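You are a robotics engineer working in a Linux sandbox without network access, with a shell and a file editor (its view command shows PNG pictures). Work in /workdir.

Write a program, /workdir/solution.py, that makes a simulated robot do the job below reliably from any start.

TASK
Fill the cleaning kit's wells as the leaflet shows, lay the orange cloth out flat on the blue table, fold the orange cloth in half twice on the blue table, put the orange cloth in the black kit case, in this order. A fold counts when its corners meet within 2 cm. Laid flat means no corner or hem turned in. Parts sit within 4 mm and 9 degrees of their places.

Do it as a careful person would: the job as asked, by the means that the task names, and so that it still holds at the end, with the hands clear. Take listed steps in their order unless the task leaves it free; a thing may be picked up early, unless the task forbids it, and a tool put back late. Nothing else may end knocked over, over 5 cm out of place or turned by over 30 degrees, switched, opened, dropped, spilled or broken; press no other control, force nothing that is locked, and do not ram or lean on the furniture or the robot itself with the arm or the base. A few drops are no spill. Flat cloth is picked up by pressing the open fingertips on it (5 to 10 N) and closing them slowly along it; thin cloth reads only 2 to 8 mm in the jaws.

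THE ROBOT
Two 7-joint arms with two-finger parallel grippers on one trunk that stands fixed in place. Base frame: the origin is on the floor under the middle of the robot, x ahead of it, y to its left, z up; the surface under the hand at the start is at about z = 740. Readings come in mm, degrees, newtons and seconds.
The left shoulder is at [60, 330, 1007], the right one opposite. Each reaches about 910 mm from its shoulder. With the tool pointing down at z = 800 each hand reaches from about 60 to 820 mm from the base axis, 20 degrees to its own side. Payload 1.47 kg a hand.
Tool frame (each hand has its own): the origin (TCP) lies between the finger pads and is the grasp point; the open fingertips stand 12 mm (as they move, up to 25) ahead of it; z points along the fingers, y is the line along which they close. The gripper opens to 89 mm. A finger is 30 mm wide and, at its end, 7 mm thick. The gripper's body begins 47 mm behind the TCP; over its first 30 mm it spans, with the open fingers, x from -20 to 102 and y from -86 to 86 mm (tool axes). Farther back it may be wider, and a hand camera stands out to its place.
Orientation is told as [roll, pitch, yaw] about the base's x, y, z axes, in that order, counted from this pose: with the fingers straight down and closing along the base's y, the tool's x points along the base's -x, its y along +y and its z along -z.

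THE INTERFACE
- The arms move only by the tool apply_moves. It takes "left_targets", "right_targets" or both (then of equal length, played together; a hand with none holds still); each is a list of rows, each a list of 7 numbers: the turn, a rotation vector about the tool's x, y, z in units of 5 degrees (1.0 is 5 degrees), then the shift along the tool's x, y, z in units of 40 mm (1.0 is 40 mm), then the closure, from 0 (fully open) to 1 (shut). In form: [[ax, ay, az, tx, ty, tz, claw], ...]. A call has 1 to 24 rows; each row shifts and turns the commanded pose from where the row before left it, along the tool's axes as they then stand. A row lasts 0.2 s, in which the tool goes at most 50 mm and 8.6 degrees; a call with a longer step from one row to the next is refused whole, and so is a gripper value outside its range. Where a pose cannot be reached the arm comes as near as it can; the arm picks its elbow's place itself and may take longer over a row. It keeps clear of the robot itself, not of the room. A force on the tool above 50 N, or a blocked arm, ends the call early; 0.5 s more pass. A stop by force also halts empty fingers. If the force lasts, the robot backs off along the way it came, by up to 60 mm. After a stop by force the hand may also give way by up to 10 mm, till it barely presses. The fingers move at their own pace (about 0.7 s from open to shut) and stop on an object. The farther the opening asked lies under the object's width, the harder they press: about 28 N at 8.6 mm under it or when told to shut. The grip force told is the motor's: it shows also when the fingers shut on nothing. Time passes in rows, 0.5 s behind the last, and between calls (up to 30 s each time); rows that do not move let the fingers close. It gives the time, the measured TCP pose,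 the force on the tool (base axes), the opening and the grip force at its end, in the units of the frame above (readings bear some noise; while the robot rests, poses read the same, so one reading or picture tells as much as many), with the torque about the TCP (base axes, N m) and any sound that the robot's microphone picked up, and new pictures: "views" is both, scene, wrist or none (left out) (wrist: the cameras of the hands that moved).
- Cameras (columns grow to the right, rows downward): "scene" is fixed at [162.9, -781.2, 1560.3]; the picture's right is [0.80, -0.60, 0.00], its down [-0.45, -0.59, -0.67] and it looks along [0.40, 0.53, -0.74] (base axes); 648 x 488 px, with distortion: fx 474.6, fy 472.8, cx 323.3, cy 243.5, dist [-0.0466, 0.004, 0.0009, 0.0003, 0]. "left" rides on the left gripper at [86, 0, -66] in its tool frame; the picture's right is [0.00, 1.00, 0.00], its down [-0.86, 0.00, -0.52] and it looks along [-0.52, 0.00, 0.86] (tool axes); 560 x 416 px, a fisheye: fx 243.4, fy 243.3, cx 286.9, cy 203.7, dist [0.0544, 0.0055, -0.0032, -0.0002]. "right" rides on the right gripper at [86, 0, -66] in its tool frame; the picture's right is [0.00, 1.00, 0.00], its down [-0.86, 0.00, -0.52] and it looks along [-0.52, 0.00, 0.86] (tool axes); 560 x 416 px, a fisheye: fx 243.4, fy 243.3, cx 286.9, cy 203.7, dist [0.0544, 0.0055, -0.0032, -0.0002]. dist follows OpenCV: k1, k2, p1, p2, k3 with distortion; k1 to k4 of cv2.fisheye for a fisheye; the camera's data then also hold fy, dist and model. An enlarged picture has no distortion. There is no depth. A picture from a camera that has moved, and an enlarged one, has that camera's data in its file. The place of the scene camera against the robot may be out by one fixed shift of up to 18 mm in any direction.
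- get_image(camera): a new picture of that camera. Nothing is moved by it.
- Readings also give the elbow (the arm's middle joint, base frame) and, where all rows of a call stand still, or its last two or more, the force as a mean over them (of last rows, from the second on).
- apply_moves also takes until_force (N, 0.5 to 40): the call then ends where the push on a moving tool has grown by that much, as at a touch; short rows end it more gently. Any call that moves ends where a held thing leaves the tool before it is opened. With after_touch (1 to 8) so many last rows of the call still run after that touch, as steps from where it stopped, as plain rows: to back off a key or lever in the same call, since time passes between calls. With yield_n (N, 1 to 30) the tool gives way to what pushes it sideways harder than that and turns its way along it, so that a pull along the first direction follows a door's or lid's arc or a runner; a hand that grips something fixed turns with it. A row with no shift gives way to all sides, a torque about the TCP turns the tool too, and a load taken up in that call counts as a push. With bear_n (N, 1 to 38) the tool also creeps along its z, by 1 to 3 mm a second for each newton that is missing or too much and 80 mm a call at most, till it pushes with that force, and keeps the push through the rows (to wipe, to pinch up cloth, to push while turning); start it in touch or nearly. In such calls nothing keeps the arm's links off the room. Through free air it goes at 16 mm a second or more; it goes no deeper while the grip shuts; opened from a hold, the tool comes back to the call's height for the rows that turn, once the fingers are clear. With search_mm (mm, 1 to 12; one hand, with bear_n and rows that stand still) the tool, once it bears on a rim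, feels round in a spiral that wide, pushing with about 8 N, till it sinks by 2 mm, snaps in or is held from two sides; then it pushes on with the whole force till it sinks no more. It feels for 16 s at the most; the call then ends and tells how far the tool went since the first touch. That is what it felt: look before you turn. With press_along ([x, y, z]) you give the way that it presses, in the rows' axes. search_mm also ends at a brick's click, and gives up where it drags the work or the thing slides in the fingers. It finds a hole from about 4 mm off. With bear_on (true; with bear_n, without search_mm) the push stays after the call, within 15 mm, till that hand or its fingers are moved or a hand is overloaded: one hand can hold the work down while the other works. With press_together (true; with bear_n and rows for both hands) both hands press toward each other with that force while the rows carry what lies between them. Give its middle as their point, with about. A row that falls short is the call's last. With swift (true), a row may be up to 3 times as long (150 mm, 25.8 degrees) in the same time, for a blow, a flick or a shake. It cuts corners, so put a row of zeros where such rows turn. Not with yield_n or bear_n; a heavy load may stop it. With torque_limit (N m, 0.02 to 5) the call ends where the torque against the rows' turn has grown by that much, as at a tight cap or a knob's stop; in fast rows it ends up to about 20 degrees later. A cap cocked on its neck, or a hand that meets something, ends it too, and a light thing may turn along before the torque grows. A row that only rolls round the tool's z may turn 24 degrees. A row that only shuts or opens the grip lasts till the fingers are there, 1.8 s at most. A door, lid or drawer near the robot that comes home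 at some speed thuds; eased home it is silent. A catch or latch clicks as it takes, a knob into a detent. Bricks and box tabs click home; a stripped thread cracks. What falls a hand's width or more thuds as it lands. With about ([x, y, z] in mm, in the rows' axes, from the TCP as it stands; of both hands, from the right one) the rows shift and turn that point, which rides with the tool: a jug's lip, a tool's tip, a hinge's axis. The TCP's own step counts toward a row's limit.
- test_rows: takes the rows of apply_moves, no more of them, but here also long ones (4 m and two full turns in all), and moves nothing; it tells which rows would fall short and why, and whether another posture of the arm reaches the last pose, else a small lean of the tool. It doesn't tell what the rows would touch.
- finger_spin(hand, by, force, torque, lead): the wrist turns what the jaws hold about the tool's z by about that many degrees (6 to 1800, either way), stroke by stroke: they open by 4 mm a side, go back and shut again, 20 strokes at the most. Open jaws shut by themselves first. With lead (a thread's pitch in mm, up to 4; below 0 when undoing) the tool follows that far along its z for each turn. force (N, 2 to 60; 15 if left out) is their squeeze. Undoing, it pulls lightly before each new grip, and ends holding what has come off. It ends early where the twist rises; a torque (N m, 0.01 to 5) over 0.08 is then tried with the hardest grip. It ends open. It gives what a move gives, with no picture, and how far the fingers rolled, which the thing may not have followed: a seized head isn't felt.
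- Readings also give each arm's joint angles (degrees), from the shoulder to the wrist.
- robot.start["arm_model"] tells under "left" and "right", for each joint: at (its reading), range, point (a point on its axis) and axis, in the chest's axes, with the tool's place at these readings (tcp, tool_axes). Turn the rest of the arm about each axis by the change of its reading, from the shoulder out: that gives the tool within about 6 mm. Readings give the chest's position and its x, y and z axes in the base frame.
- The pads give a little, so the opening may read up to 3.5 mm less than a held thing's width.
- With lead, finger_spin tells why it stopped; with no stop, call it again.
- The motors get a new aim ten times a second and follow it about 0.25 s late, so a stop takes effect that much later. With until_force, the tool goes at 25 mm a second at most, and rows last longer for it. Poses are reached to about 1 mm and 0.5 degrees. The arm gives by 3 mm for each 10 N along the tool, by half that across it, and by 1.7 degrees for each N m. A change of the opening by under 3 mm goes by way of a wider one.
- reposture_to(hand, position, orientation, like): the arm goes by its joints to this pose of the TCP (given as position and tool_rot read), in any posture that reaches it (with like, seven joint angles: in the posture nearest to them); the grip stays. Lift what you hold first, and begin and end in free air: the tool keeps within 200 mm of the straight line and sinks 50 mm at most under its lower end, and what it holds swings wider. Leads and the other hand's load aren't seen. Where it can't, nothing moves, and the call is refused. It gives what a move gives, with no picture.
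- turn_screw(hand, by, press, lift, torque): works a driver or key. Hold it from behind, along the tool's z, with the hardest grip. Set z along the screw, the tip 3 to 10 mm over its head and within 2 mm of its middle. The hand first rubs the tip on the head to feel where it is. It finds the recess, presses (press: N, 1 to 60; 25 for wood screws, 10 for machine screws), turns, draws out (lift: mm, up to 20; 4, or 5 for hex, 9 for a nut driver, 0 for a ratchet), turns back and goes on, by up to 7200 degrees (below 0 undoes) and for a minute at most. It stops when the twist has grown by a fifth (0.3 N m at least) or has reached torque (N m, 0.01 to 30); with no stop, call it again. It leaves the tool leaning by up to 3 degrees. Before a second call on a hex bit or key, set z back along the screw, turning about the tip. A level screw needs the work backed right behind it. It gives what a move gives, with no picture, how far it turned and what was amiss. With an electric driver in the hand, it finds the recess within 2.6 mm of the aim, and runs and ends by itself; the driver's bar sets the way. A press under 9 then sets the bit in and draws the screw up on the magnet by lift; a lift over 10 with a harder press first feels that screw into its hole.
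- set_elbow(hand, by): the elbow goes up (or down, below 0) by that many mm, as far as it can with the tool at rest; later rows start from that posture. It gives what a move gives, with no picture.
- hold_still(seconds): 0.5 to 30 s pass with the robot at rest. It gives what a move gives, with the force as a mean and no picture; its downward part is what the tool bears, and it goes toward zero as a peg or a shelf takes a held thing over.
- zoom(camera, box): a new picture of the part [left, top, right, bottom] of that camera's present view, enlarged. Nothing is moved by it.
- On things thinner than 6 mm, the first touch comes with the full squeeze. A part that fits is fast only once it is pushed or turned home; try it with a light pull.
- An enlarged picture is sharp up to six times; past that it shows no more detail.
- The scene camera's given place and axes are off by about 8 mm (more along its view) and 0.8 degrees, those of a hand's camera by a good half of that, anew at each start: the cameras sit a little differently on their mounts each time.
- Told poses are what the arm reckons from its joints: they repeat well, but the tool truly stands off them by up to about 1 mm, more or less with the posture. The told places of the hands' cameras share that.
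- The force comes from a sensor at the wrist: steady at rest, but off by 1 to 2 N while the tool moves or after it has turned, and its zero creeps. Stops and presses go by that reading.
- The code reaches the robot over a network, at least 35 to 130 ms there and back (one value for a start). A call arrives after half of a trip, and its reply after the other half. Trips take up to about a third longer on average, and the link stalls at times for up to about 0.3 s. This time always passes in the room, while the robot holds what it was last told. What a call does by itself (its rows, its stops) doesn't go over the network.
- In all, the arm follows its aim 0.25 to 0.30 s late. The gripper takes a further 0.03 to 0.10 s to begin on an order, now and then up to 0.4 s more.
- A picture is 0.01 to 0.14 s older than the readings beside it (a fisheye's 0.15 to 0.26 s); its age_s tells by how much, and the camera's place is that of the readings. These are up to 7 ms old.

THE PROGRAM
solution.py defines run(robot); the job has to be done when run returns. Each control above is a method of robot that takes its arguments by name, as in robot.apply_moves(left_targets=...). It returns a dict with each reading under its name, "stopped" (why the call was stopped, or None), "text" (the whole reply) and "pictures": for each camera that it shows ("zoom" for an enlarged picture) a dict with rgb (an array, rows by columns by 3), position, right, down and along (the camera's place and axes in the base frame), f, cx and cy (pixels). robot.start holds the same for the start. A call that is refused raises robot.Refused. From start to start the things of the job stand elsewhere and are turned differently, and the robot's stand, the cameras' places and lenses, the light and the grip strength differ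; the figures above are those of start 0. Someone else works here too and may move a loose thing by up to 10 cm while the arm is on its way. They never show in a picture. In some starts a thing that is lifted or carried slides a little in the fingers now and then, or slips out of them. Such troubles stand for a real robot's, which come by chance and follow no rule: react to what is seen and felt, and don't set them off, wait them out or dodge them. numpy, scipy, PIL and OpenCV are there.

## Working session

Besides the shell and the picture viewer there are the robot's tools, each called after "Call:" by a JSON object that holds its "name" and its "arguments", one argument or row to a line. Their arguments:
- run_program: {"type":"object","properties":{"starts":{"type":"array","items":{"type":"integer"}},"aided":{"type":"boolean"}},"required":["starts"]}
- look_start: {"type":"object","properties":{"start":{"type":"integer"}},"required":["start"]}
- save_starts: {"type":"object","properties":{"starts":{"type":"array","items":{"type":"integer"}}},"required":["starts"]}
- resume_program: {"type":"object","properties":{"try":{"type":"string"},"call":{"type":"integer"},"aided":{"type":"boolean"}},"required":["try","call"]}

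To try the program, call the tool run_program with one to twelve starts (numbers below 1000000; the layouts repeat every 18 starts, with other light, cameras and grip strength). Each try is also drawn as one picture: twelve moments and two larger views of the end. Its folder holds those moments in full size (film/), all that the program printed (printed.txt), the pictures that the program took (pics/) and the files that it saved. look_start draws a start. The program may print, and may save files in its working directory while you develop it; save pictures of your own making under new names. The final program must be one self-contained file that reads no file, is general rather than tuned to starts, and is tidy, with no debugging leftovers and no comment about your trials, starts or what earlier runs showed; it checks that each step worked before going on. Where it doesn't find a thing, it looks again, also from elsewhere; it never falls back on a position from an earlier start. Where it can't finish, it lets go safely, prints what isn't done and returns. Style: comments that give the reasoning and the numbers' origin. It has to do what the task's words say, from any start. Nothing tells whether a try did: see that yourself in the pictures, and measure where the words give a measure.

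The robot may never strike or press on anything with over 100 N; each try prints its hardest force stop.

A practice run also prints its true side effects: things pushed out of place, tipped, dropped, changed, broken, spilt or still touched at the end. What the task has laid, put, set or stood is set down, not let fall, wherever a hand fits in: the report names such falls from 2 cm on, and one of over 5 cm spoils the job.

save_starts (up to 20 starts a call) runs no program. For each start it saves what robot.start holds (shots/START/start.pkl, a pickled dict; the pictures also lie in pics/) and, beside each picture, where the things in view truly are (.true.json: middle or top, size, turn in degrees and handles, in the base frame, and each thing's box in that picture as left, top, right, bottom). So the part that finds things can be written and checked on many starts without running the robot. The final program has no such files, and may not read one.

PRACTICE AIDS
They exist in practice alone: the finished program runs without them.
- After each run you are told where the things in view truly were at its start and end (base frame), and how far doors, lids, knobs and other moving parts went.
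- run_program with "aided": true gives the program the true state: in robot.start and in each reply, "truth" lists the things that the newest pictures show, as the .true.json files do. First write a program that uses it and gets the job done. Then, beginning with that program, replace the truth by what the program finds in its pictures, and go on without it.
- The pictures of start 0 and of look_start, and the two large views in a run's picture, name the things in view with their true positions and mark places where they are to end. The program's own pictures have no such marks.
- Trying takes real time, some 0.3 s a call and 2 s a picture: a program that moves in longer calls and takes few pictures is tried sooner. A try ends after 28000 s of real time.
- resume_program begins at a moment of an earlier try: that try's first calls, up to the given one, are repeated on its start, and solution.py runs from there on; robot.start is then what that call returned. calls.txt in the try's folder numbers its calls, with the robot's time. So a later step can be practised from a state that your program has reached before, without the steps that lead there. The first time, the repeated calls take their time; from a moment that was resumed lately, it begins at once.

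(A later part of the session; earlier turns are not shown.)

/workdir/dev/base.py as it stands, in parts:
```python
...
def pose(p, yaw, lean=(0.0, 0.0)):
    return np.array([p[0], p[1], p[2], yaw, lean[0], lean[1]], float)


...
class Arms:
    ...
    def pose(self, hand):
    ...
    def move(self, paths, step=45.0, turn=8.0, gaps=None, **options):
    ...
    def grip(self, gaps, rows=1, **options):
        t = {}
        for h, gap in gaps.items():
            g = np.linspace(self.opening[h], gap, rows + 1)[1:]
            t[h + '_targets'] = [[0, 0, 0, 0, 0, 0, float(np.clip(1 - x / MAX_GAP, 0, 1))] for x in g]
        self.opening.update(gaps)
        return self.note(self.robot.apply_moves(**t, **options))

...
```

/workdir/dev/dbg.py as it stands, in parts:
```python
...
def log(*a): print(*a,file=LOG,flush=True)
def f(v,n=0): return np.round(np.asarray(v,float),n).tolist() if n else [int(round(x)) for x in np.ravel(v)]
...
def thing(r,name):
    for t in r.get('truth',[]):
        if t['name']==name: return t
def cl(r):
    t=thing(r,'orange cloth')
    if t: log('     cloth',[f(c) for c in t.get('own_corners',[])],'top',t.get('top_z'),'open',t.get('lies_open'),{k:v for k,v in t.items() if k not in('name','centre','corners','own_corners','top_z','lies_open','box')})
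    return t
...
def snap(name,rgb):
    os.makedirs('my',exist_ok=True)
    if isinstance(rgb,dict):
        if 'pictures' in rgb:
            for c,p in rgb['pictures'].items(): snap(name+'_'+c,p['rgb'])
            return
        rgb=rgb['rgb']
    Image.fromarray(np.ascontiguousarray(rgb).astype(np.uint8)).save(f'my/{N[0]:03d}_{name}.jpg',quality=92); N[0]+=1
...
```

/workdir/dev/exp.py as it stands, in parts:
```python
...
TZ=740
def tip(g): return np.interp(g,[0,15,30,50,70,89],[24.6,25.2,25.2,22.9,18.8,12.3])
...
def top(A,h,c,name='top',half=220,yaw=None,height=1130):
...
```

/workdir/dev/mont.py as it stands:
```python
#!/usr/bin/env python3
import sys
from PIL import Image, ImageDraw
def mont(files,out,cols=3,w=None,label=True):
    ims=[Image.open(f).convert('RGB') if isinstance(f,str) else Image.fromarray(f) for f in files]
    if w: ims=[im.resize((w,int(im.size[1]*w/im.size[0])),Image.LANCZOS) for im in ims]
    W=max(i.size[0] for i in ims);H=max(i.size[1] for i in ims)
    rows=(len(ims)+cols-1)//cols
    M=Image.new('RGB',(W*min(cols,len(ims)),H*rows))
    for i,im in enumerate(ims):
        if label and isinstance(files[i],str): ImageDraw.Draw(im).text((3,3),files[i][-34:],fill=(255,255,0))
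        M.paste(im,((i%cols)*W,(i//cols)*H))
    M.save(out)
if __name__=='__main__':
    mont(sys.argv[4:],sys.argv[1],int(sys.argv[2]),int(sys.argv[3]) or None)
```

View /workdir/pics/a.png

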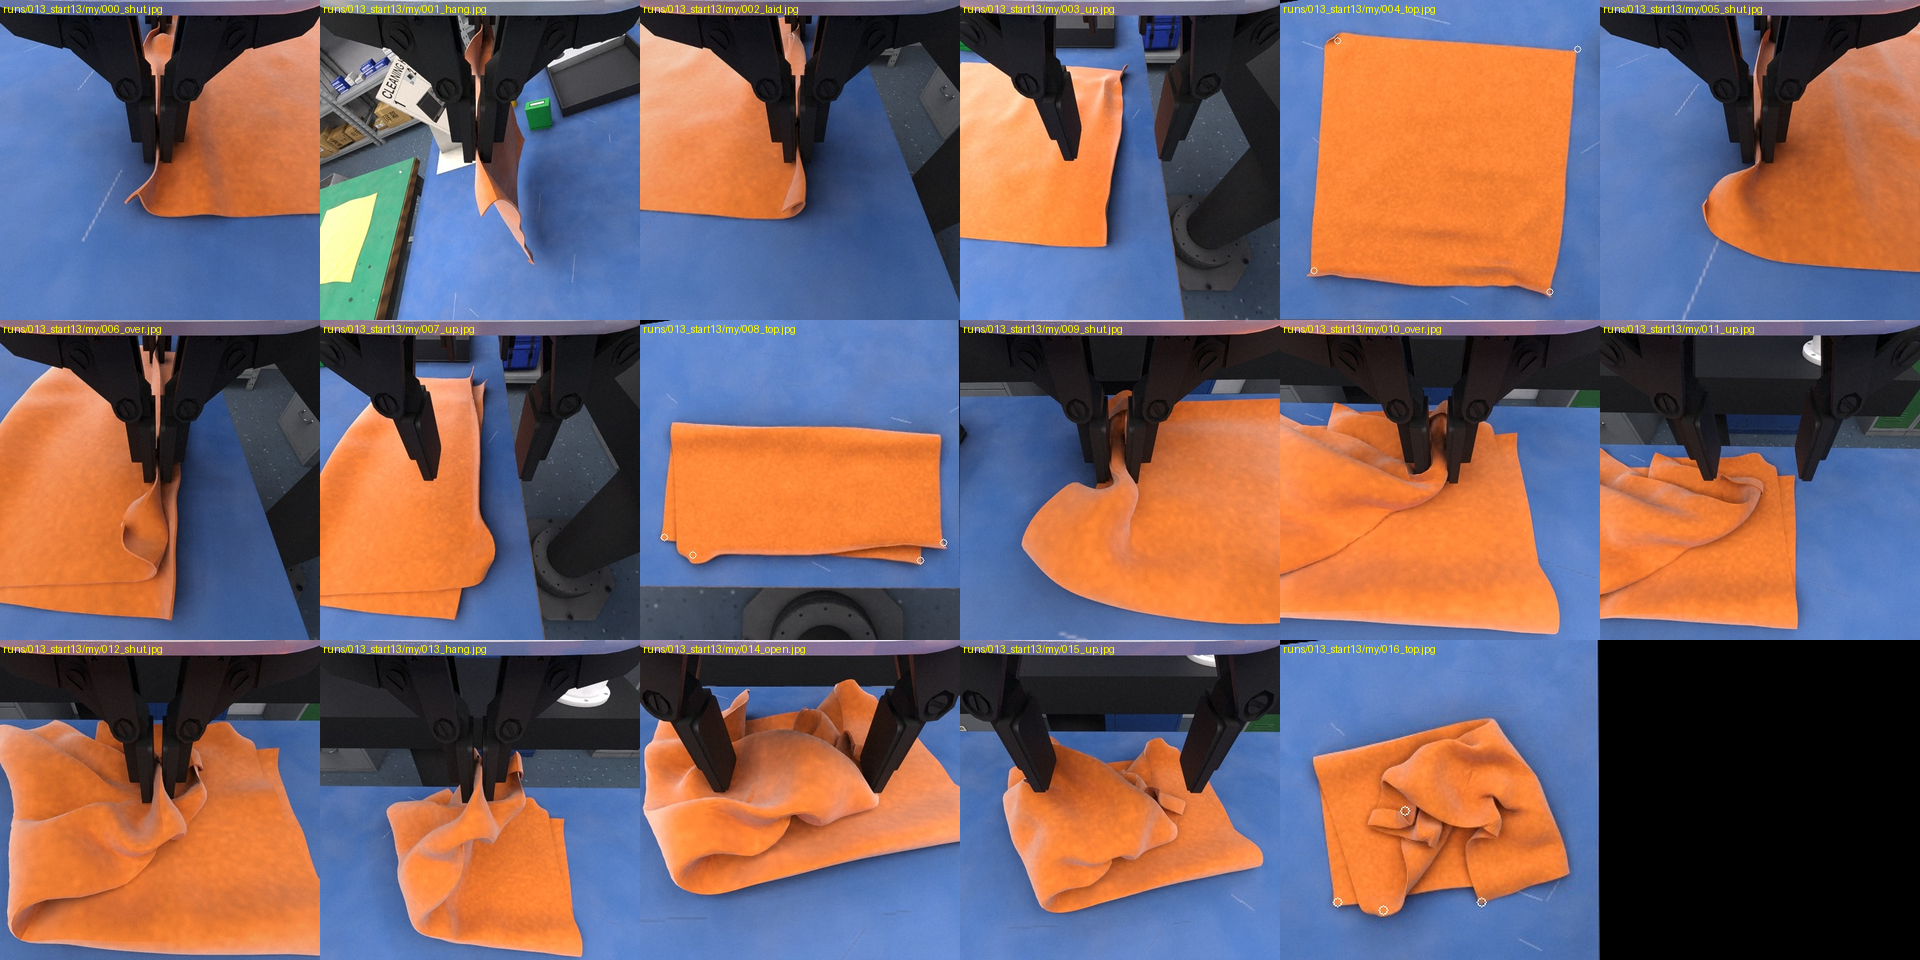

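```bash
cd /workdir
cat > solution.py <<'EOF'
import sys; sys.path.insert(0,'/workdir/dev')
from exp import *
def run(robot):
    A=Arms(robot)
    c=cl(robot.get_image(camera='left'))
    h='left'
    def own(name,pic=True):
        r=robot.zoom(camera=h,box=[100,90,470,350]); 
        if pic: snap(name,r['pictures']['zoom']['rgb'][::-1,::-1])
        c=thing(r,'orange cloth'); log(name,A.gap(h),f(A.tcp(h)),[f(k) for k in c['own_corners']],c['top_z'],A.state['stopped']); return c
    for y,g,mv in ((180,70,[40,40]),(270,70,[20,40]),(135,70,[20,40])):
        K=np.array(c['own_corners'])
        p=np.median(K[:,:2],0)+[58,58]
        A.move({h:[pose(at(p,820),y),pose(at(p,TZ+14+tip(g)),y)]},gaps={h:g})
        A.grip({h:g},rows=6,bear_n=5); own('touch',0)
        A.grip({h:0},rows=20,bear_n=8); A.grip({h:0}); own('shut')
        A.move({h:A.pose(h)+[0,0,90,0,0,0]},step=15); own('hang')
        A.move({h:[pose(at(p+mv,860),y),pose(at(p+mv,775),y)]},step=15); own('down')
        A.grip({h:0},rows=4,bear_n=4)
        A.grip({h:g},rows=14,bear_n=4); own('open')
        A.move({h:A.pose(h)+[0,0,50,0,0,0]},step=15); own('up')
        c=top(A,'left',p+mv,half=120,height=1000)
EOF
```

```text
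(no output)
```

Call:
{"name": "resume_program", "arguments": {
  "try": "009_start13",
  "call": 82,
  "aided": true
}}

```text
start 13: the program ran to its end; ended at 226 s after 52 calls; force stops 0; side effects: none; picture: runs/014_start13/film.png
truly, at the start (base frame, mm): solvent bottle middle [734.0, -360.0, 784.0], turned -19.0 degrees; swab tube middle [709.0, -275.0, 781.0], turned -146.0 degrees; reel cleaner middle [648.0, -148.0, 776.0], turned -14.0 degrees; orange cloth middle [532.0, 209.0, 759.0], its own corners [[461.0, 274.0, 749.0], [522.0, 207.0, 743.0], [490.0, 161.0, 756.0], [592.0, 310.0, 741.0]], 27% lying open; blue table top [680.0, 0.0, 740.0], turned -90.0 degrees; black kit case top [490.0, -254.0, 744.0], turned -90.0 degrees
truly, at the end (base frame, mm): solvent bottle middle [734.0, -360.0, 784.0], turned -19.0 degrees; swab tube middle [709.0, -275.0, 781.0], turned -146.0 degrees; reel cleaner middle [648.0, -148.0, 776.0], turned -14.0 degrees; orange cloth middle [504.0, 80.0, 750.0], its own corners [[439.0, 55.0, 741.0], [454.0, 22.0, 743.0], [453.0, 25.0, 745.0], [444.0, 38.0, 763.0]], 17% lying open; blue table top [680.0, 0.0, 740.0], turned -90.0 degrees; black kit case top [490.0, -254.0, 744.0], turned -90.0 degrees; black kit case middle [490.0, -290.0, 755.0], turned -90.0 degrees
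```

```bash
cd /workdir; R=$(ls -d runs/* | tail -1); cat $R/log.txt | cut -c1-140; dev/mont.py pics/a.png 6 320 $R/my/*.jpg
```

```text
     cloth [[347, -76, 741], [349, -76, 743], [344, -80, 745], [349, -62, 760]] top 761.0 open 0.26 {}
touch 70.7 [405, -18, 762] [[347, -76, 741], [349, -76, 743], [344, -80, 743], [349, -65, 757]] 757.0 None
shut 12.0 [407, -20, 768] [[351, -67, 741], [353, -67, 743], [348, -70, 748], [356, -52, 759]] 773.0 None
hang 11.5 [405, -17, 852] [[349, -29, 777], [351, -31, 781], [345, -35, 785], [354, -51, 816]] 855.0 None
down 11.5 [448, 22, 777] [[388, 9, 741], [394, -25, 741], [388, -27, 741], [398, -15, 763]] 783.0 None
open 70.1 [446, 22, 768] [[387, -22, 741], [394, -55, 741], [387, -56, 741], [398, -43, 765]] 778.0 None
up 70.1 [446, 22, 818] [[387, -22, 741], [394, -55, 741], [387, -57, 741], [394, -45, 763]] 778.0 None
     cloth [[387, -22, 741], [394, -55, 741], [387, -57, 741], [394, -45, 763]] top 778.0 open 0.17 {}
touch 70.4 [449, 6, 775] [[387, -22, 741], [394, -53, 741], [388, -54, 741], [397, -50, 769]] 770.0 None
shut 8.0 [449, 5, 775] [[394, -25, 742], [415, -54, 741], [407, -55, 751], [412, -42, 768]] 783.0 None
hang 4.8 [449, 7, 861] [[423, -28, 783], [432, -57, 811], [421, -56, 812], [411, -40, 829]] 867.0 None
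down 5.1 [469, 48, 777] [[421, 12, 742], [440, -15, 750], [428, -10, 752], [433, 2, 770]] 784.0 None
open 69.6 [468, 48, 770] [[416, 7, 741], [434, -18, 751], [427, -16, 753], [417, -3, 772]] 777.0 None
up 69.6 [468, 48, 820] [[416, 7, 741], [434, -19, 747], [427, -17, 746], [419, -7, 769]] 776.0 None
     cloth [[416, 7, 741], [434, -19, 747], [427, -17, 746], [419, -7, 769]] top 776.0 open 0.17 {}
touch 70.4 [480, 45, 769] [[416, 6, 741], [430, -20, 745], [421, -18, 749], [423, -7, 767]] 769.0 None
shut 8.3 [481, 43, 774] [[434, 14, 741], [452, -6, 747], [450, -5, 748], [449, 14, 765]] 790.0 None
hang 6.7 [480, 45, 859] [[454, 35, 781], [467, 10, 789], [464, 12, 792], [447, 21, 809]] 871.0 None
down 7.2 [504, 86, 778] [[457, 65, 743], [474, 40, 746], [472, 44, 750], [474, 60, 773]] 790.0 None
open 70.1 [501, 86, 768] [[439, 55, 741], [455, 22, 746], [453, 25, 747], [443, 40, 764]] 773.0 None
up 70.1 [501, 86, 818] [[439, 55, 741], [454, 22, 743], [453, 25, 745], [444, 38, 763]] 776.0 None
     cloth [[439, 55, 741], [454, 22, 743], [453, 25, 745], [444, 38, 763]] top 776.0 open 0.17 {}
```

View /workdir/pics/a.png

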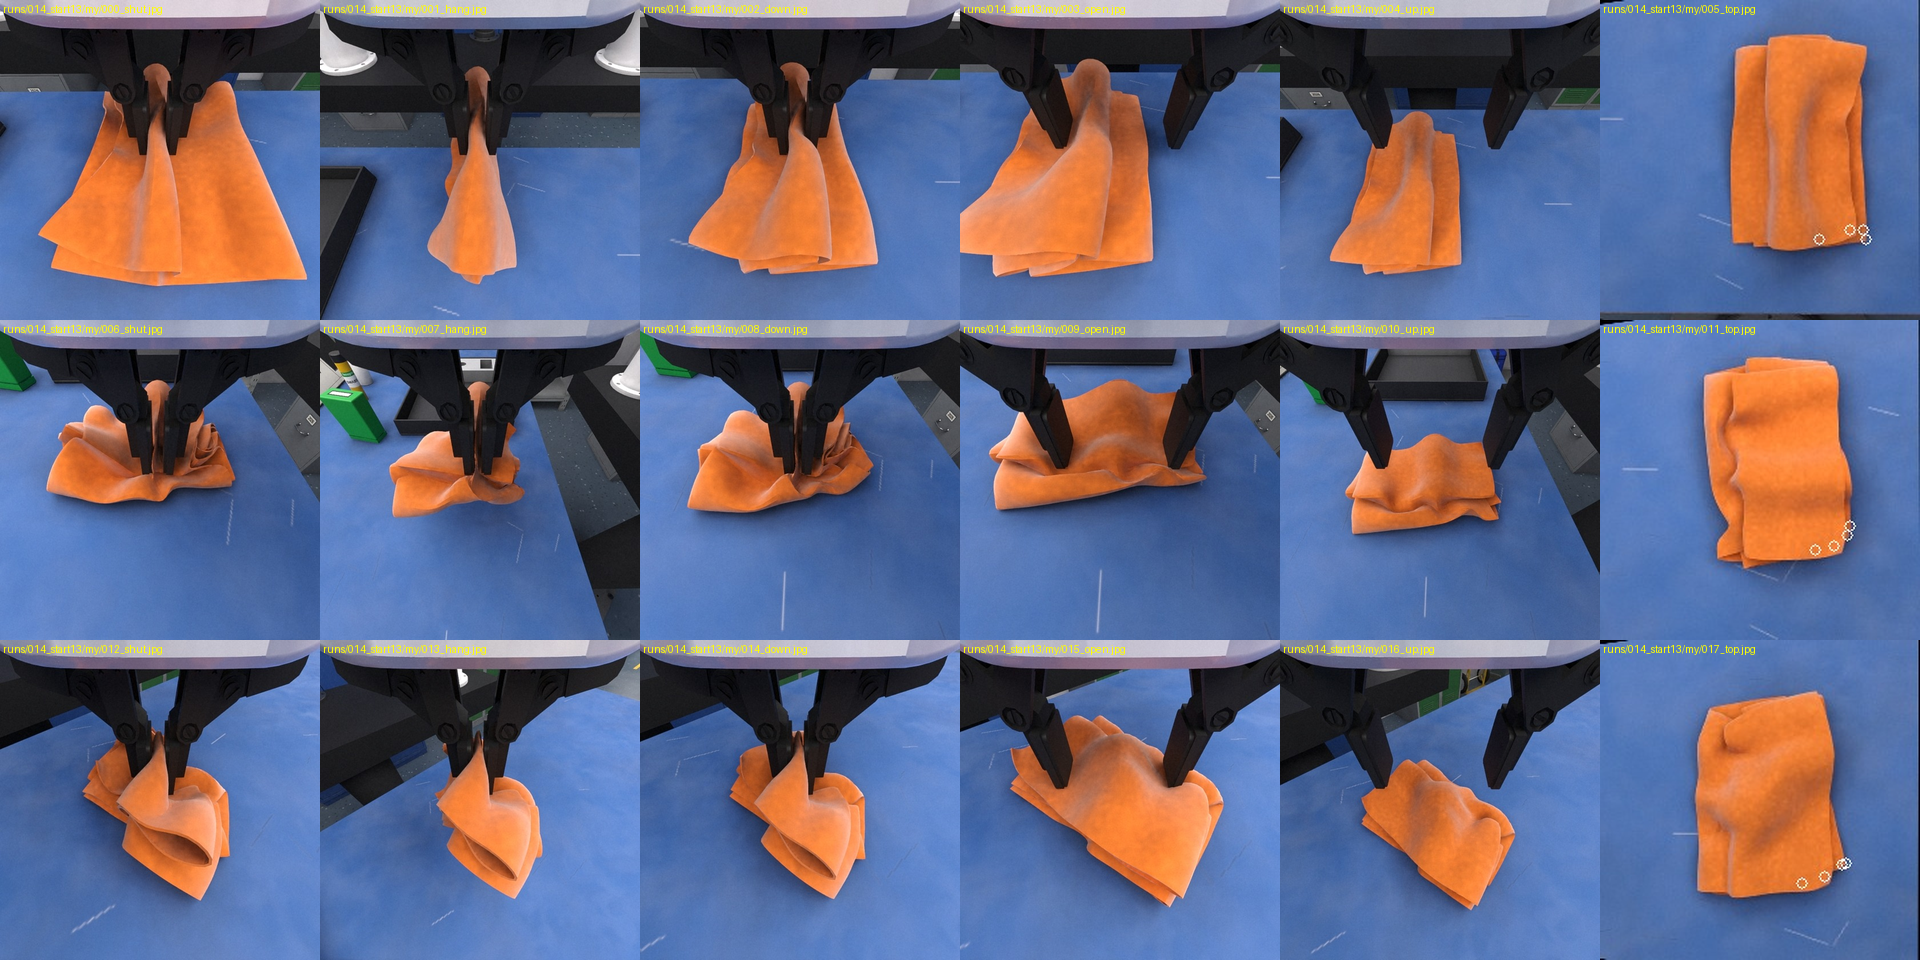

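```bash
cd /workdir && ls -la . dev runs && cat dev/base.py dev/cam.py dev/exp.py dev/dbg.py dev/mont.py
```

```text
.:
total 36
drwxr-xr-x  7 agent agent 4096 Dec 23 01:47 .
drwxr-xr-x 22 root  root  4096 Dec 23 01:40 ..
drwxr-xr-x  3 agent agent 4096 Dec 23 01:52 dev
drwxr-xr-x  2 agent agent 4096 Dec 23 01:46 pics
drwxr-xr-x 20 agent agent 4096 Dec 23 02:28 runs
drwxr-xr-x 20 agent agent 4096 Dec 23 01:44 shots
-rw-r--r--  1 agent agent 1142 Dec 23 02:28 solution.py
drwxr-xr-x  3 agent agent 4096 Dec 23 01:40 start0

dev:
total 36
drwxr-xr-x 3 agent agent 4096 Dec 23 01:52 .
drwxr-xr-x 7 agent agent 4096 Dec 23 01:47 ..
drwxr-xr-x 2 agent agent 4096 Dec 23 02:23 __pycache__
-rw-r--r-- 1 agent agent 4951 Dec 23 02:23 base.py
-rw-r--r-- 1 agent agent 1835 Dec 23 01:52 cam.py
-rw-r--r-- 1 agent agent 1449 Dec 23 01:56 dbg.py
-rw-r--r-- 1 agent agent 1272 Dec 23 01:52 exp.py
-rwxr-xr-x 1 agent agent  755 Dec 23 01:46 mont.py

runs:
total 80
drwxr-xr-x 20 agent agent 4096 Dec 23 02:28 .
drwxr-xr-x  7 agent agent 4096 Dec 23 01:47 ..
drwxr-xr-x  4 agent agent 4096 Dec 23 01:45 002_start1
drwxr-xr-x  4 agent agent 4096 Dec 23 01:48 003_start1
drwxr-xr-x  5 agent agent 4096 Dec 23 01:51 004_start1
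drwxr-xr-x  5 agent agent 4096 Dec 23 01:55 005_start1
drwxr-xr-x  5 agent agent 4096 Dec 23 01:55 005_start3
drwxr-xr-x  5 agent agent 4096 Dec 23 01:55 005_start6
drwxr-xr-x  5 agent agent 4096 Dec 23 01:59 006_start0
drwxr-xr-x  5 agent agent 4096 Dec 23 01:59 006_start13
drwxr-xr-x  5 agent agent 4096 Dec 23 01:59 006_start3
drwxr-xr-x  5 agent agent 4096 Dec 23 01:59 006_start7
drwxr-xr-x  5 agent agent 4096 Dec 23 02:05 007_start13
drwxr-xr-x  5 agent agent 4096 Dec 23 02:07 008_start13
drwxr-xr-x  5 agent agent 4096 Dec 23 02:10 009_start13
drwxr-xr-x  5 agent agent 4096 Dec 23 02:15 010_start13
drwxr-xr-x  5 agent agent 4096 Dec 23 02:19 011_start13
drwxr-xr-x  5 agent agent 4096 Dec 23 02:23 012_start13
drwxr-xr-x  5 agent agent 4096 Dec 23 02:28 013_start13
drwxr-xr-x  5 agent agent 4096 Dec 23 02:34 014_start13
import numpy as np
import cv2
from scipy.spatial.transform import Rotation as Rot

HANDS = ('left', 'right')
DOWN = np.diag([-1.0, 1.0, -1.0])
UP = np.array([0.0, 0.0, 1.0])
MAX_GAP = 89.0


def unit(v):
    v = np.asarray(v, float)
    return v / max(np.linalg.norm(v), 1e-9)


def heading(v):
    return float(np.degrees(np.arctan2(v[1], v[0])))


def direction(deg):
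    return np.array([np.cos(np.radians(deg)), np.sin(np.radians(deg))])


def wrap(deg, period=360.0):
    return (deg + period / 2) % period - period / 2


def at(xy, z):
    return np.array([xy[0], xy[1], z], float)


def pose(p, yaw, lean=(0.0, 0.0)):
    return np.array([p[0], p[1], p[2], yaw, lean[0], lean[1]], float)


def lean_matrix(lean):
    return Rot.from_rotvec([lean[1], -lean[0], 0.0], degrees=True).as_matrix()


def axes(q):
    return lean_matrix(q[4:6]) @ Rot.from_euler('z', q[3], degrees=True).as_matrix() @ DOWN


class Arms:
    def __init__(self, robot):
        self.robot = robot
        self.state = dict(robot.start)
        if 'left_position' not in self.state:
            self.state.update(robot.hold_still(seconds=0.5))
        self.shoulder = {'left': np.array([60., 330, 1007]), 'right': np.array([60., -330, 1007])}
        self.opening = {h: (self.gap(h) if self.state[h + '_grip_force'] < 5 else 0.0) for h in HANDS}

    def note(self, reply):
        self.state.update(reply)
        return reply

    def gap(self, hand):
        return self.state[hand + '_finger_gap']

    def force(self, hand):
        return np.array(self.state[hand + '_ft_force'])

    def tcp(self, hand):
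        return np.array(self.state[hand + '_position'], float)

    def axes(self, hand):
        return Rot.from_euler('xyz', self.state[hand + '_tool_rot'], degrees=True).as_matrix() @ DOWN

    def mid_yaw(self, hand, p):
        return 180.0 + heading(np.asarray(p)[:2] - self.shoulder[hand][:2])

    def pose(self, hand):
        p, R = self.tcp(hand), self.axes(hand)
        z = R[:, 2]
        lean = unit(z[:2]) * np.degrees(np.arccos(np.clip(-z[2], -1, 1)))
        yaw = heading((lean_matrix(lean).T @ R @ DOWN)[:, 0])
        j7 = self.state[hand + '_joint angles'][6]
        guess = self.mid_yaw(hand, p) + (j7 if hand == 'left' else -j7)
        return pose(p, guess + wrap(yaw - guess), lean)

    def rows(self, paths, step, turn, gaps):
        """paths: hand -> list of poses (same length)"""
        hands = list(paths)
        last = {h: self.pose(h) for h in hands}
        dense = {h: [last[h]] for h in hands}
        for k in range(len(paths[hands[0]])):
            n = 1
            for h in hands:
                d = paths[h][k] - dense[h][-1]
                n = max(n, int(np.ceil(np.linalg.norm(d[:3]) / step)), int(np.ceil((abs(d[3]) + np.linalg.norm(d[4:])) / turn)))
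            for h in hands:
                a = dense[h][-1]
                dense[h] += [a + (paths[h][k] - a) * (i + 1) / n for i in range(n)]
        out = {}
        for h in hands:
            n = len(dense[h]) - 1
            g = np.linspace(self.opening[h], gaps.get(h, self.opening[h]), n + 1)[1:]
            out[h] = []
            for a, b, gap in zip(dense[h], dense[h][1:], g):
                R = axes(a)
                spin = Rot.from_matrix(R.T @ axes(b)).as_rotvec(degrees=True) / 5
                out[h].append([*map(float, spin), *map(float, R.T @ (b[:3] - a[:3]) / 40), float(np.clip(1 - gap / MAX_GAP, 0, 1))])
        return out

    def move(self, paths, step=45.0, turn=8.0, gaps=None, **options):
        gaps = gaps or {}
        paths = {h: list(np.atleast_2d(p)) for h, p in paths.items()}
        rows = self.rows(paths, step, turn, gaps)
        n = len(next(iter(rows.values())))
        for i in range(0, n, 24):
            reply = self.note(self.robot.apply_moves(**{h + '_targets': r[i:i + 24] for h, r in rows.items()}, **options))
            if reply['stopped']:
                break
        self.opening.update(gaps)
        return reply

    def grip(self, gaps, rows=1, **options):
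        t = {}
        for h, gap in gaps.items():
            g = np.linspace(self.opening[h], gap, rows + 1)[1:]
            t[h + '_targets'] = [[0, 0, 0, 0, 0, 0, float(np.clip(1 - x / MAX_GAP, 0, 1))] for x in g]
        self.opening.update(gaps)
        return self.note(self.robot.apply_moves(**t, **options))

    def reposture(self, hand, q):
        az = self.mid_yaw(hand, q) - 180
        s = -1 if hand == 'left' else 1
        like = [s * az, -10, 0, 120, 0, 70, s * (180 + az - q[3])]
        rpy = Rot.from_matrix(axes(q) @ DOWN).as_euler('xyz', degrees=True)
        return self.note(self.robot.reposture_to(hand=hand, position=[float(v) for v in q[:3]], orientation=[float(v) for v in rpy], like=[float(v) for v in like]))

    def stretch(self, hand, q):
        z = axes(q)[:, 2]
        v = q[:3] - 247.0 * z - self.shoulder[hand]
        return float(np.hypot(v @ z, np.linalg.norm(v - (v @ z) * z) - 76.0))
from base import *

def cam_axes(pic):
    return np.array([pic['right'], pic['down'], pic['along']], float)

def project(pic, points):
    c = (np.asarray(points, float) - pic['position']) @ cam_axes(pic).T
    x, y, z = np.moveaxis(c, -1, 0)
    if pic.get('model') == 'fisheye':
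        r = np.maximum(np.hypot(x, y), 1e-9)
        t = np.arctan2(r, z)
        k = pic['dist']
        s = t * (1 + k[0] * t**2 + k[1] * t**4 + k[2] * t**6 + k[3] * t**8) / r
    else:
        s = 1 / np.maximum(z, 1e-6)
    return np.stack([pic['cx'] + pic['f'] * x * s, pic['cy'] + pic.get('fy', pic['f']) * y * s], -1)

def rays(pic, px):
    px = np.asarray(px, float)
    d = np.stack([(px[..., 0] - pic['cx']) / pic['f'], (px[..., 1] - pic['cy']) / pic['f'], np.ones(px.shape[:-1])], -1)
    d = d @ cam_axes(pic)
    return d / np.linalg.norm(d, axis=-1, keepdims=True)

def on_plane(pic, px, z):
    d = rays(pic, px)
    return pic['position'] + d * ((z - pic['position'][2]) / d[..., 2:3])

def plan(pic, centre, half, z, res=1.0):
    g = np.arange(-half, half, res)
    X, Y = np.meshgrid(centre[0] - g, centre[1] - g, indexing='ij')
    uv = project(pic, np.stack([X, Y, np.full_like(X, z)], -1)).astype(np.float32)
    return cv2.remap(pic['rgb'], uv[..., 0], uv[..., 1], cv2.INTER_LINEAR)

LENS = dict(f=243.4, fy=243.3, cx=286.9, cy=203.7, dist=[0.0544, 0.0055, -0.0032, -0.0002], model='fisheye')
def camera(A, hand):
    R = A.axes(hand)
    return dict(LENS, position=A.tcp(hand) + R @ [86, 0, -66], right=R @ [0, 1, 0], down=R @ [-0.856, 0, -0.517], along=R @ [-0.517, 0, 0.856])

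def look(A, hand, points):
    uv = project(camera(A, hand), points)
    lo = np.clip(uv.min(0), 0, [540, 396]); hi = np.clip(uv.max(0), lo + 20, [560, 416])
    return A.robot.zoom(camera=hand, box=[int(lo[0]), int(lo[1]), int(hi[0]), int(hi[1])])
from cam import *
from dbg import *
TZ=740
def tip(g): return np.interp(g,[0,15,30,50,70,89],[24.6,25.2,25.2,22.9,18.8,12.3])
def yaw_for(A,h,p,closing,prefer=None):
    "yaw whose closing line has that heading"
    mid=A.mid_yaw(h,p)
    c=[y for y in (closing+90+180*k for k in range(-4,5)) if abs(y-mid)<150]
    pref=mid if prefer is None else prefer
    return min(c,key=lambda y:abs(y-pref))
def pinch(A,spots,g=55,rows=12,bear=7,hover=850):
    A.move({h:[pose(at(p,hover),y),pose(at(p,TZ+8+tip(g)),y)] for h,(p,y) in spots.items()},gaps={h:g for h in spots})
    for h,(p,y) in spots.items():
        A.move({h:pose(at(p,TZ-5+tip(g)),y)},step=2.5,until_force=3)
        r=A.grip({h:0},rows=rows,bear_n=bear); show(A,h,'pinch')
    return r
def top(A,h,c,name='top',half=220,yaw=None,height=1130):
    yaw=yaw or (270 if h=='left' else 90)
    d=direction(yaw)
    A.move({h:pose(at(np.array(c[:2])+d*70,height),yaw,-d*12)},gaps={h:89})
    pts=[at(np.array(c[:2])+direction(a)*half,TZ) for a in range(0,360,45)]
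    r=look(A,h,pts); t=cl(r)
    im=plan(r['pictures']['zoom'],c,half,TZ+2)
    if t:
        for i,k in enumerate(t['own_corners']):
            cv2.circle(im,(int(c[1]+half-k[1]),int(c[0]+half-k[0])),4,(255,255,255),1)
    snap(name,im)
    return t
import time, numpy as np, os, pickle
from PIL import Image
T0=time.time()
LOG=open('log.txt','a')
def log(*a): print(*a,file=LOG,flush=True)
def f(v,n=0): return np.round(np.asarray(v,float),n).tolist() if n else [int(round(x)) for x in np.ravel(v)]
def show(A,hand,tag='',r=None):
    s=A.state
    log(f"[{time.time()-T0:.0f}s/{s['clock']}] {tag} {hand[0]} {f(A.pose(hand))} gap {s[hand+'_finger_gap']} F {s[hand+'_ft_force']} j {f(s[hand+'_joint angles'])} {(s['stopped'] or '')[18:75]}")
def extra(r):
    return [l for l in r['text'].split('\n') if not l.startswith(('left','right','chest','clock'))]
def thing(r,name):
    for t in r.get('truth',[]):
        if t['name']==name: return t
def cl(r):
    t=thing(r,'orange cloth')
    if t: log('     cloth',[f(c) for c in t.get('own_corners',[])],'top',t.get('top_z'),'open',t.get('lies_open'),{k:v for k,v in t.items() if k not in('name','centre','corners','own_corners','top_z','lies_open','box')})
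    return t
N=[0]
def snap(name,rgb):
    os.makedirs('my',exist_ok=True)
    if isinstance(rgb,dict):
        if 'pictures' in rgb:
            for c,p in rgb['pictures'].items(): snap(name+'_'+c,p['rgb'])
            return
        rgb=rgb['rgb']
    Image.fromarray(np.ascontiguousarray(rgb).astype(np.uint8)).save(f'my/{N[0]:03d}_{name}.jpg',quality=92); N[0]+=1
def keep(name,obj):
    os.makedirs('my',exist_ok=True)
    pickle.dump(obj,open(f'my/{N[0]:03d}_{name}.pkl','wb')); N[0]+=1
#!/usr/bin/env python3
import sys
from PIL import Image, ImageDraw
def mont(files,out,cols=3,w=None,label=True):
    ims=[Image.open(f).convert('RGB') if isinstance(f,str) else Image.fromarray(f) for f in files]
    if w: ims=[im.resize((w,int(im.size[1]*w/im.size[0])),Image.LANCZOS) for im in ims]
    W=max(i.size[0] for i in ims);H=max(i.size[1] for i in ims)
    rows=(len(ims)+cols-1)//cols
    M=Image.new('RGB',(W*min(cols,len(ims)),H*rows))
    for i,im in enumerate(ims):
        if label and isinstance(files[i],str): ImageDraw.Draw(im).text((3,3),files[i][-34:],fill=(255,255,0))
        M.paste(im,((i%cols)*W,(i//cols)*H))
    M.save(out)
if __name__=='__main__':
    mont(sys.argv[4:],sys.argv[1],int(sys.argv[2]),int(sys.argv[3]) or None)
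```

```bash
cd /workdir && cat solution.py
```

```text
import sys; sys.path.insert(0,'/workdir/dev')
from exp import *
def run(robot):
    A=Arms(robot)
    c=cl(robot.get_image(camera='left'))
    h='left'
    def own(name,pic=True):
        r=robot.zoom(camera=h,box=[100,90,470,350]); 
        if pic: snap(name,r['pictures']['zoom']['rgb'][::-1,::-1])
        c=thing(r,'orange cloth'); log(name,A.gap(h),f(A.tcp(h)),[f(k) for k in c['own_corners']],c['top_z'],A.state['stopped']); return c
    for y,g,mv in ((180,70,[40,40]),(270,70,[20,40]),(135,70,[20,40])):
        K=np.array(c['own_corners'])
        p=np.median(K[:,:2],0)+[58,58]
        A.move({h:[pose(at(p,820),y),pose(at(p,TZ+14+tip(g)),y)]},gaps={h:g})
        A.grip({h:g},rows=6,bear_n=5); own('touch',0)
        A.grip({h:0},rows=20,bear_n=8); A.grip({h:0}); own('shut')
        A.move({h:A.pose(h)+[0,0,90,0,0,0]},step=15); own('hang')
        A.move({h:[pose(at(p+mv,860),y),pose(at(p+mv,775),y)]},step=15); own('down')
        A.grip({h:0},rows=4,bear_n=4)
        A.grip({h:g},rows=14,bear_n=4); own('open')
        A.move({h:A.pose(h)+[0,0,50,0,0,0]},step=15); own('up')
        c=top(A,'left',p+mv,half=120,height=1000)
```

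View /workdir/start0/pics/000_scene.png

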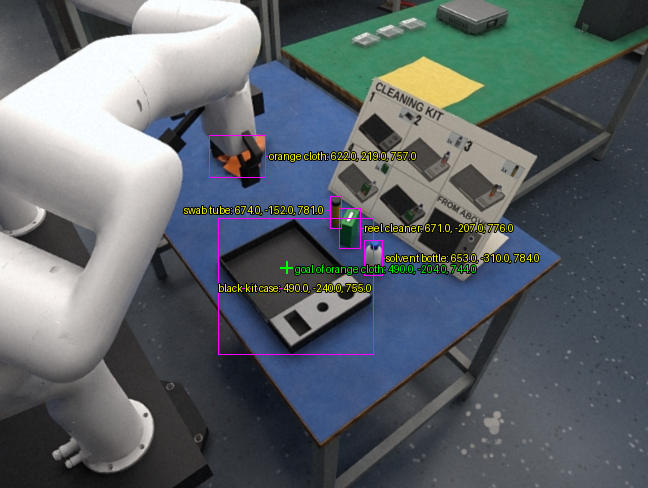

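```bash
cd /workdir && ls runs/009_start13 runs/009_start13/my runs/010_start13/my runs/014_start13/my; cat runs/009_start13/log.txt | cut -c1-260; cat shots/13/pics/*right*.true.json | head -c 3000
```

```text
runs/009_start13:
calls.txt
film
film.png
log.txt
my
pics
printed.txt
solution.py

runs/009_start13/my:
000_behind.jpg
001_over.jpg
002_press.jpg
003_up.jpg
004_touch.jpg
005_shut.jpg
006_mid.jpg
007_over.jpg
008_open.jpg
009_up.jpg
010_top.jpg

runs/010_start13/my:
000_up4_25.jpg
001_touch.jpg
002_shut.jpg
003_hang.jpg
004_side.jpg
005_laid.jpg
006_open.jpg
007_up.jpg
008_top.jpg

runs/014_start13/my:
000_shut.jpg
001_hang.jpg
002_down.jpg
003_open.jpg
004_up.jpg
005_top.jpg
006_shut.jpg
007_hang.jpg
008_down.jpg
009_open.jpg
010_up.jpg
011_top.jpg
012_shut.jpg
013_hang.jpg
014_down.jpg
015_open.jpg
016_up.jpg
017_top.jpg
     cloth [[346, -78, 741], [349, -74, 744], [360, 215, 759], [346, 214, 741]] top 759.0 open 0.5 {}
[63s/104.8] behind l [385, 205, 774, 270, 0, 0] gap 8.8 F [-0.8, -1.0, 0.3] j [10, 1, 11, 154, -2, 25, 112] 
     cloth [[346, -78, 741], [349, -74, 743], [360, 215, 759], [346, 214, 741]] top 759.0 open 0.5 {}
[67s/107.0] over l [358, 203, 775, 270, 0, 0] gap 8.8 F [-0.2, -0.6, 0.0] j [11, -3, 12, 159, 2, 24, 112] 
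     cloth [[346, -78, 741], [349, -74, 743], [343, 215, 750], [346, 214, 741]] top 754.0 open 0.5 {}
[73s/109.5] press l [360, 202, 767, 270, 0, 0] gap 8.8 F [-1.8, -0.5, 7.6] j [11, -1, 12, 159, 1, 22, 113] 
     cloth [[346, -78, 741], [349, -74, 743], [345, 214, 741], [348, 214, 740]] top 754.0 open 0.51 {}
[77s/110.9] up l [358, 203, 804, 270, 0, 0] gap 8.8 F [-0.8, -0.4, 0.0] j [11, -9, 12, 158, 4, 31, 110] 
     cloth [[346, -78, 741], [349, -74, 743], [347, 214, 755], [347, 214, 741]] top 755.0 open 0.5 {}
[83s/116.4] touch l [410, 206, 763, 180, 0, -1] gap 55.2 F [-1.7, -0.6, 5.5] j [17, 7, 2, 150, 0, 24, 18] 
     cloth [[346, -78, 741], [349, -74, 743], [348, 214, 755], [347, 214, 741]] top 755.0 open 0.5 {}
[92s/120.3] shut l [411, 180, 767, 180, 0, 0] gap 7.7 F [0.2, 1.5, 6.2] j [19, 7, 4, 148, 0, 25, 23] 
     cloth [[346, -76, 741], [349, -72, 743], [354, 195, 771], [358, 199, 747]] top 771.0 open 0.46 {}
[101s/123.6] mid l [408, 69, 849, 180, 0, 0] gap 6.7 F [-0.4, -0.3, 0.1] j [26, 4, 11, 134, -1, 43, 38] 
     cloth [[346, -76, 741], [349, -72, 743], [345, 82, 841], [352, 83, 822]] top 841.0 open 0.31 {}
[111s/126.8] over l [409, -40, 777, 180, 0, 0] gap 6.7 F [0.0, -0.4, 0.5] j [35, 24, 12, 120, -8, 36, 52] 
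     cloth [[347, -76, 741], [350, -75, 743], [345, -29, 768], [352, -27, 754]] top 768.0 open 0.25 {}
[116s/128.6] open l [409, -65, 777, 180, 0, 0] gap 49.6 F [-0.4, -0.1, 0.2] j [37, 27, 12, 115, -9, 38, 54] 
     cloth [[347, -76, 741], [349, -76, 743], [344, -80, 745], [349, -62, 760]] top 761.0 open 0.26 {}
[118s/130.2] up l [409, -65, 827, 180, 0, 0] gap 49.6 F [0.0, -0.2, -0.4] j [36, 22, 13, 114, -7, 45, 53] 
     cloth [[347, -76, 741], [349, -76, 743], [344, -80, 745], [349, -62, 760]] top 761.0 open 0.26 {}
     cloth [[347, -76, 741], [349, -76, 743], [344, -80, 745], [349, -62, 760]] top 761.0 open 0.26 {}
{"time_s": 0.0, "things": [{"name": "solvent bottle", "centre": [734.0, -360.0, 784.0], "size": [34.0, 34.0, 87.0], "yaw": -19.0, "tilt": 0, "foot_top_z": [740.0, 827.0]}, {"name": "swab tube", "centre": [709.0, -275.0, 781.0], "size": [23.0, 23.0, 82.0], "yaw": -146.0, "tilt": 0, "foot_top_z": [740.0, 822.0], "box": [415, 273, 440, 307]}, {"name": "reel cleaner", "centre": [648.0, -148.0, 776.0], "size": [56.0, 28.0, 72.0], "yaw": -14.0, "tilt": 0, "foot_top_z": [740.0, 812.0], "box": [455, 248, 491, 288]}, {"name": "orange cloth", "centre": [532.0, 209.0, 759.0], "corners": [[527.0, 103.0, 746.0], [641.0, 207.0, 752.0], [592.0, 310.0, 741.0], [461.0, 274.0, 749.0]], "top_z": 800.0, "own_corners": [[461.0, 274.0, 749.0], [522.0, 207.0, 743.0], [490.0, 161.0, 756.0], [592.0, 310.0, 741.0]], "lies_open": 0.27, "box": [539, 197, 582, 249]}, {"name": "blue table", "top": [680.0, 0.0, 740.0], "size": [1180.0, 680.0], "yaw": -90.0}, {"name": "black kit case", "top": [490.0, -254.0, 744.0], "size": [198.0, 194.0], "yaw": -90.0}]}
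```

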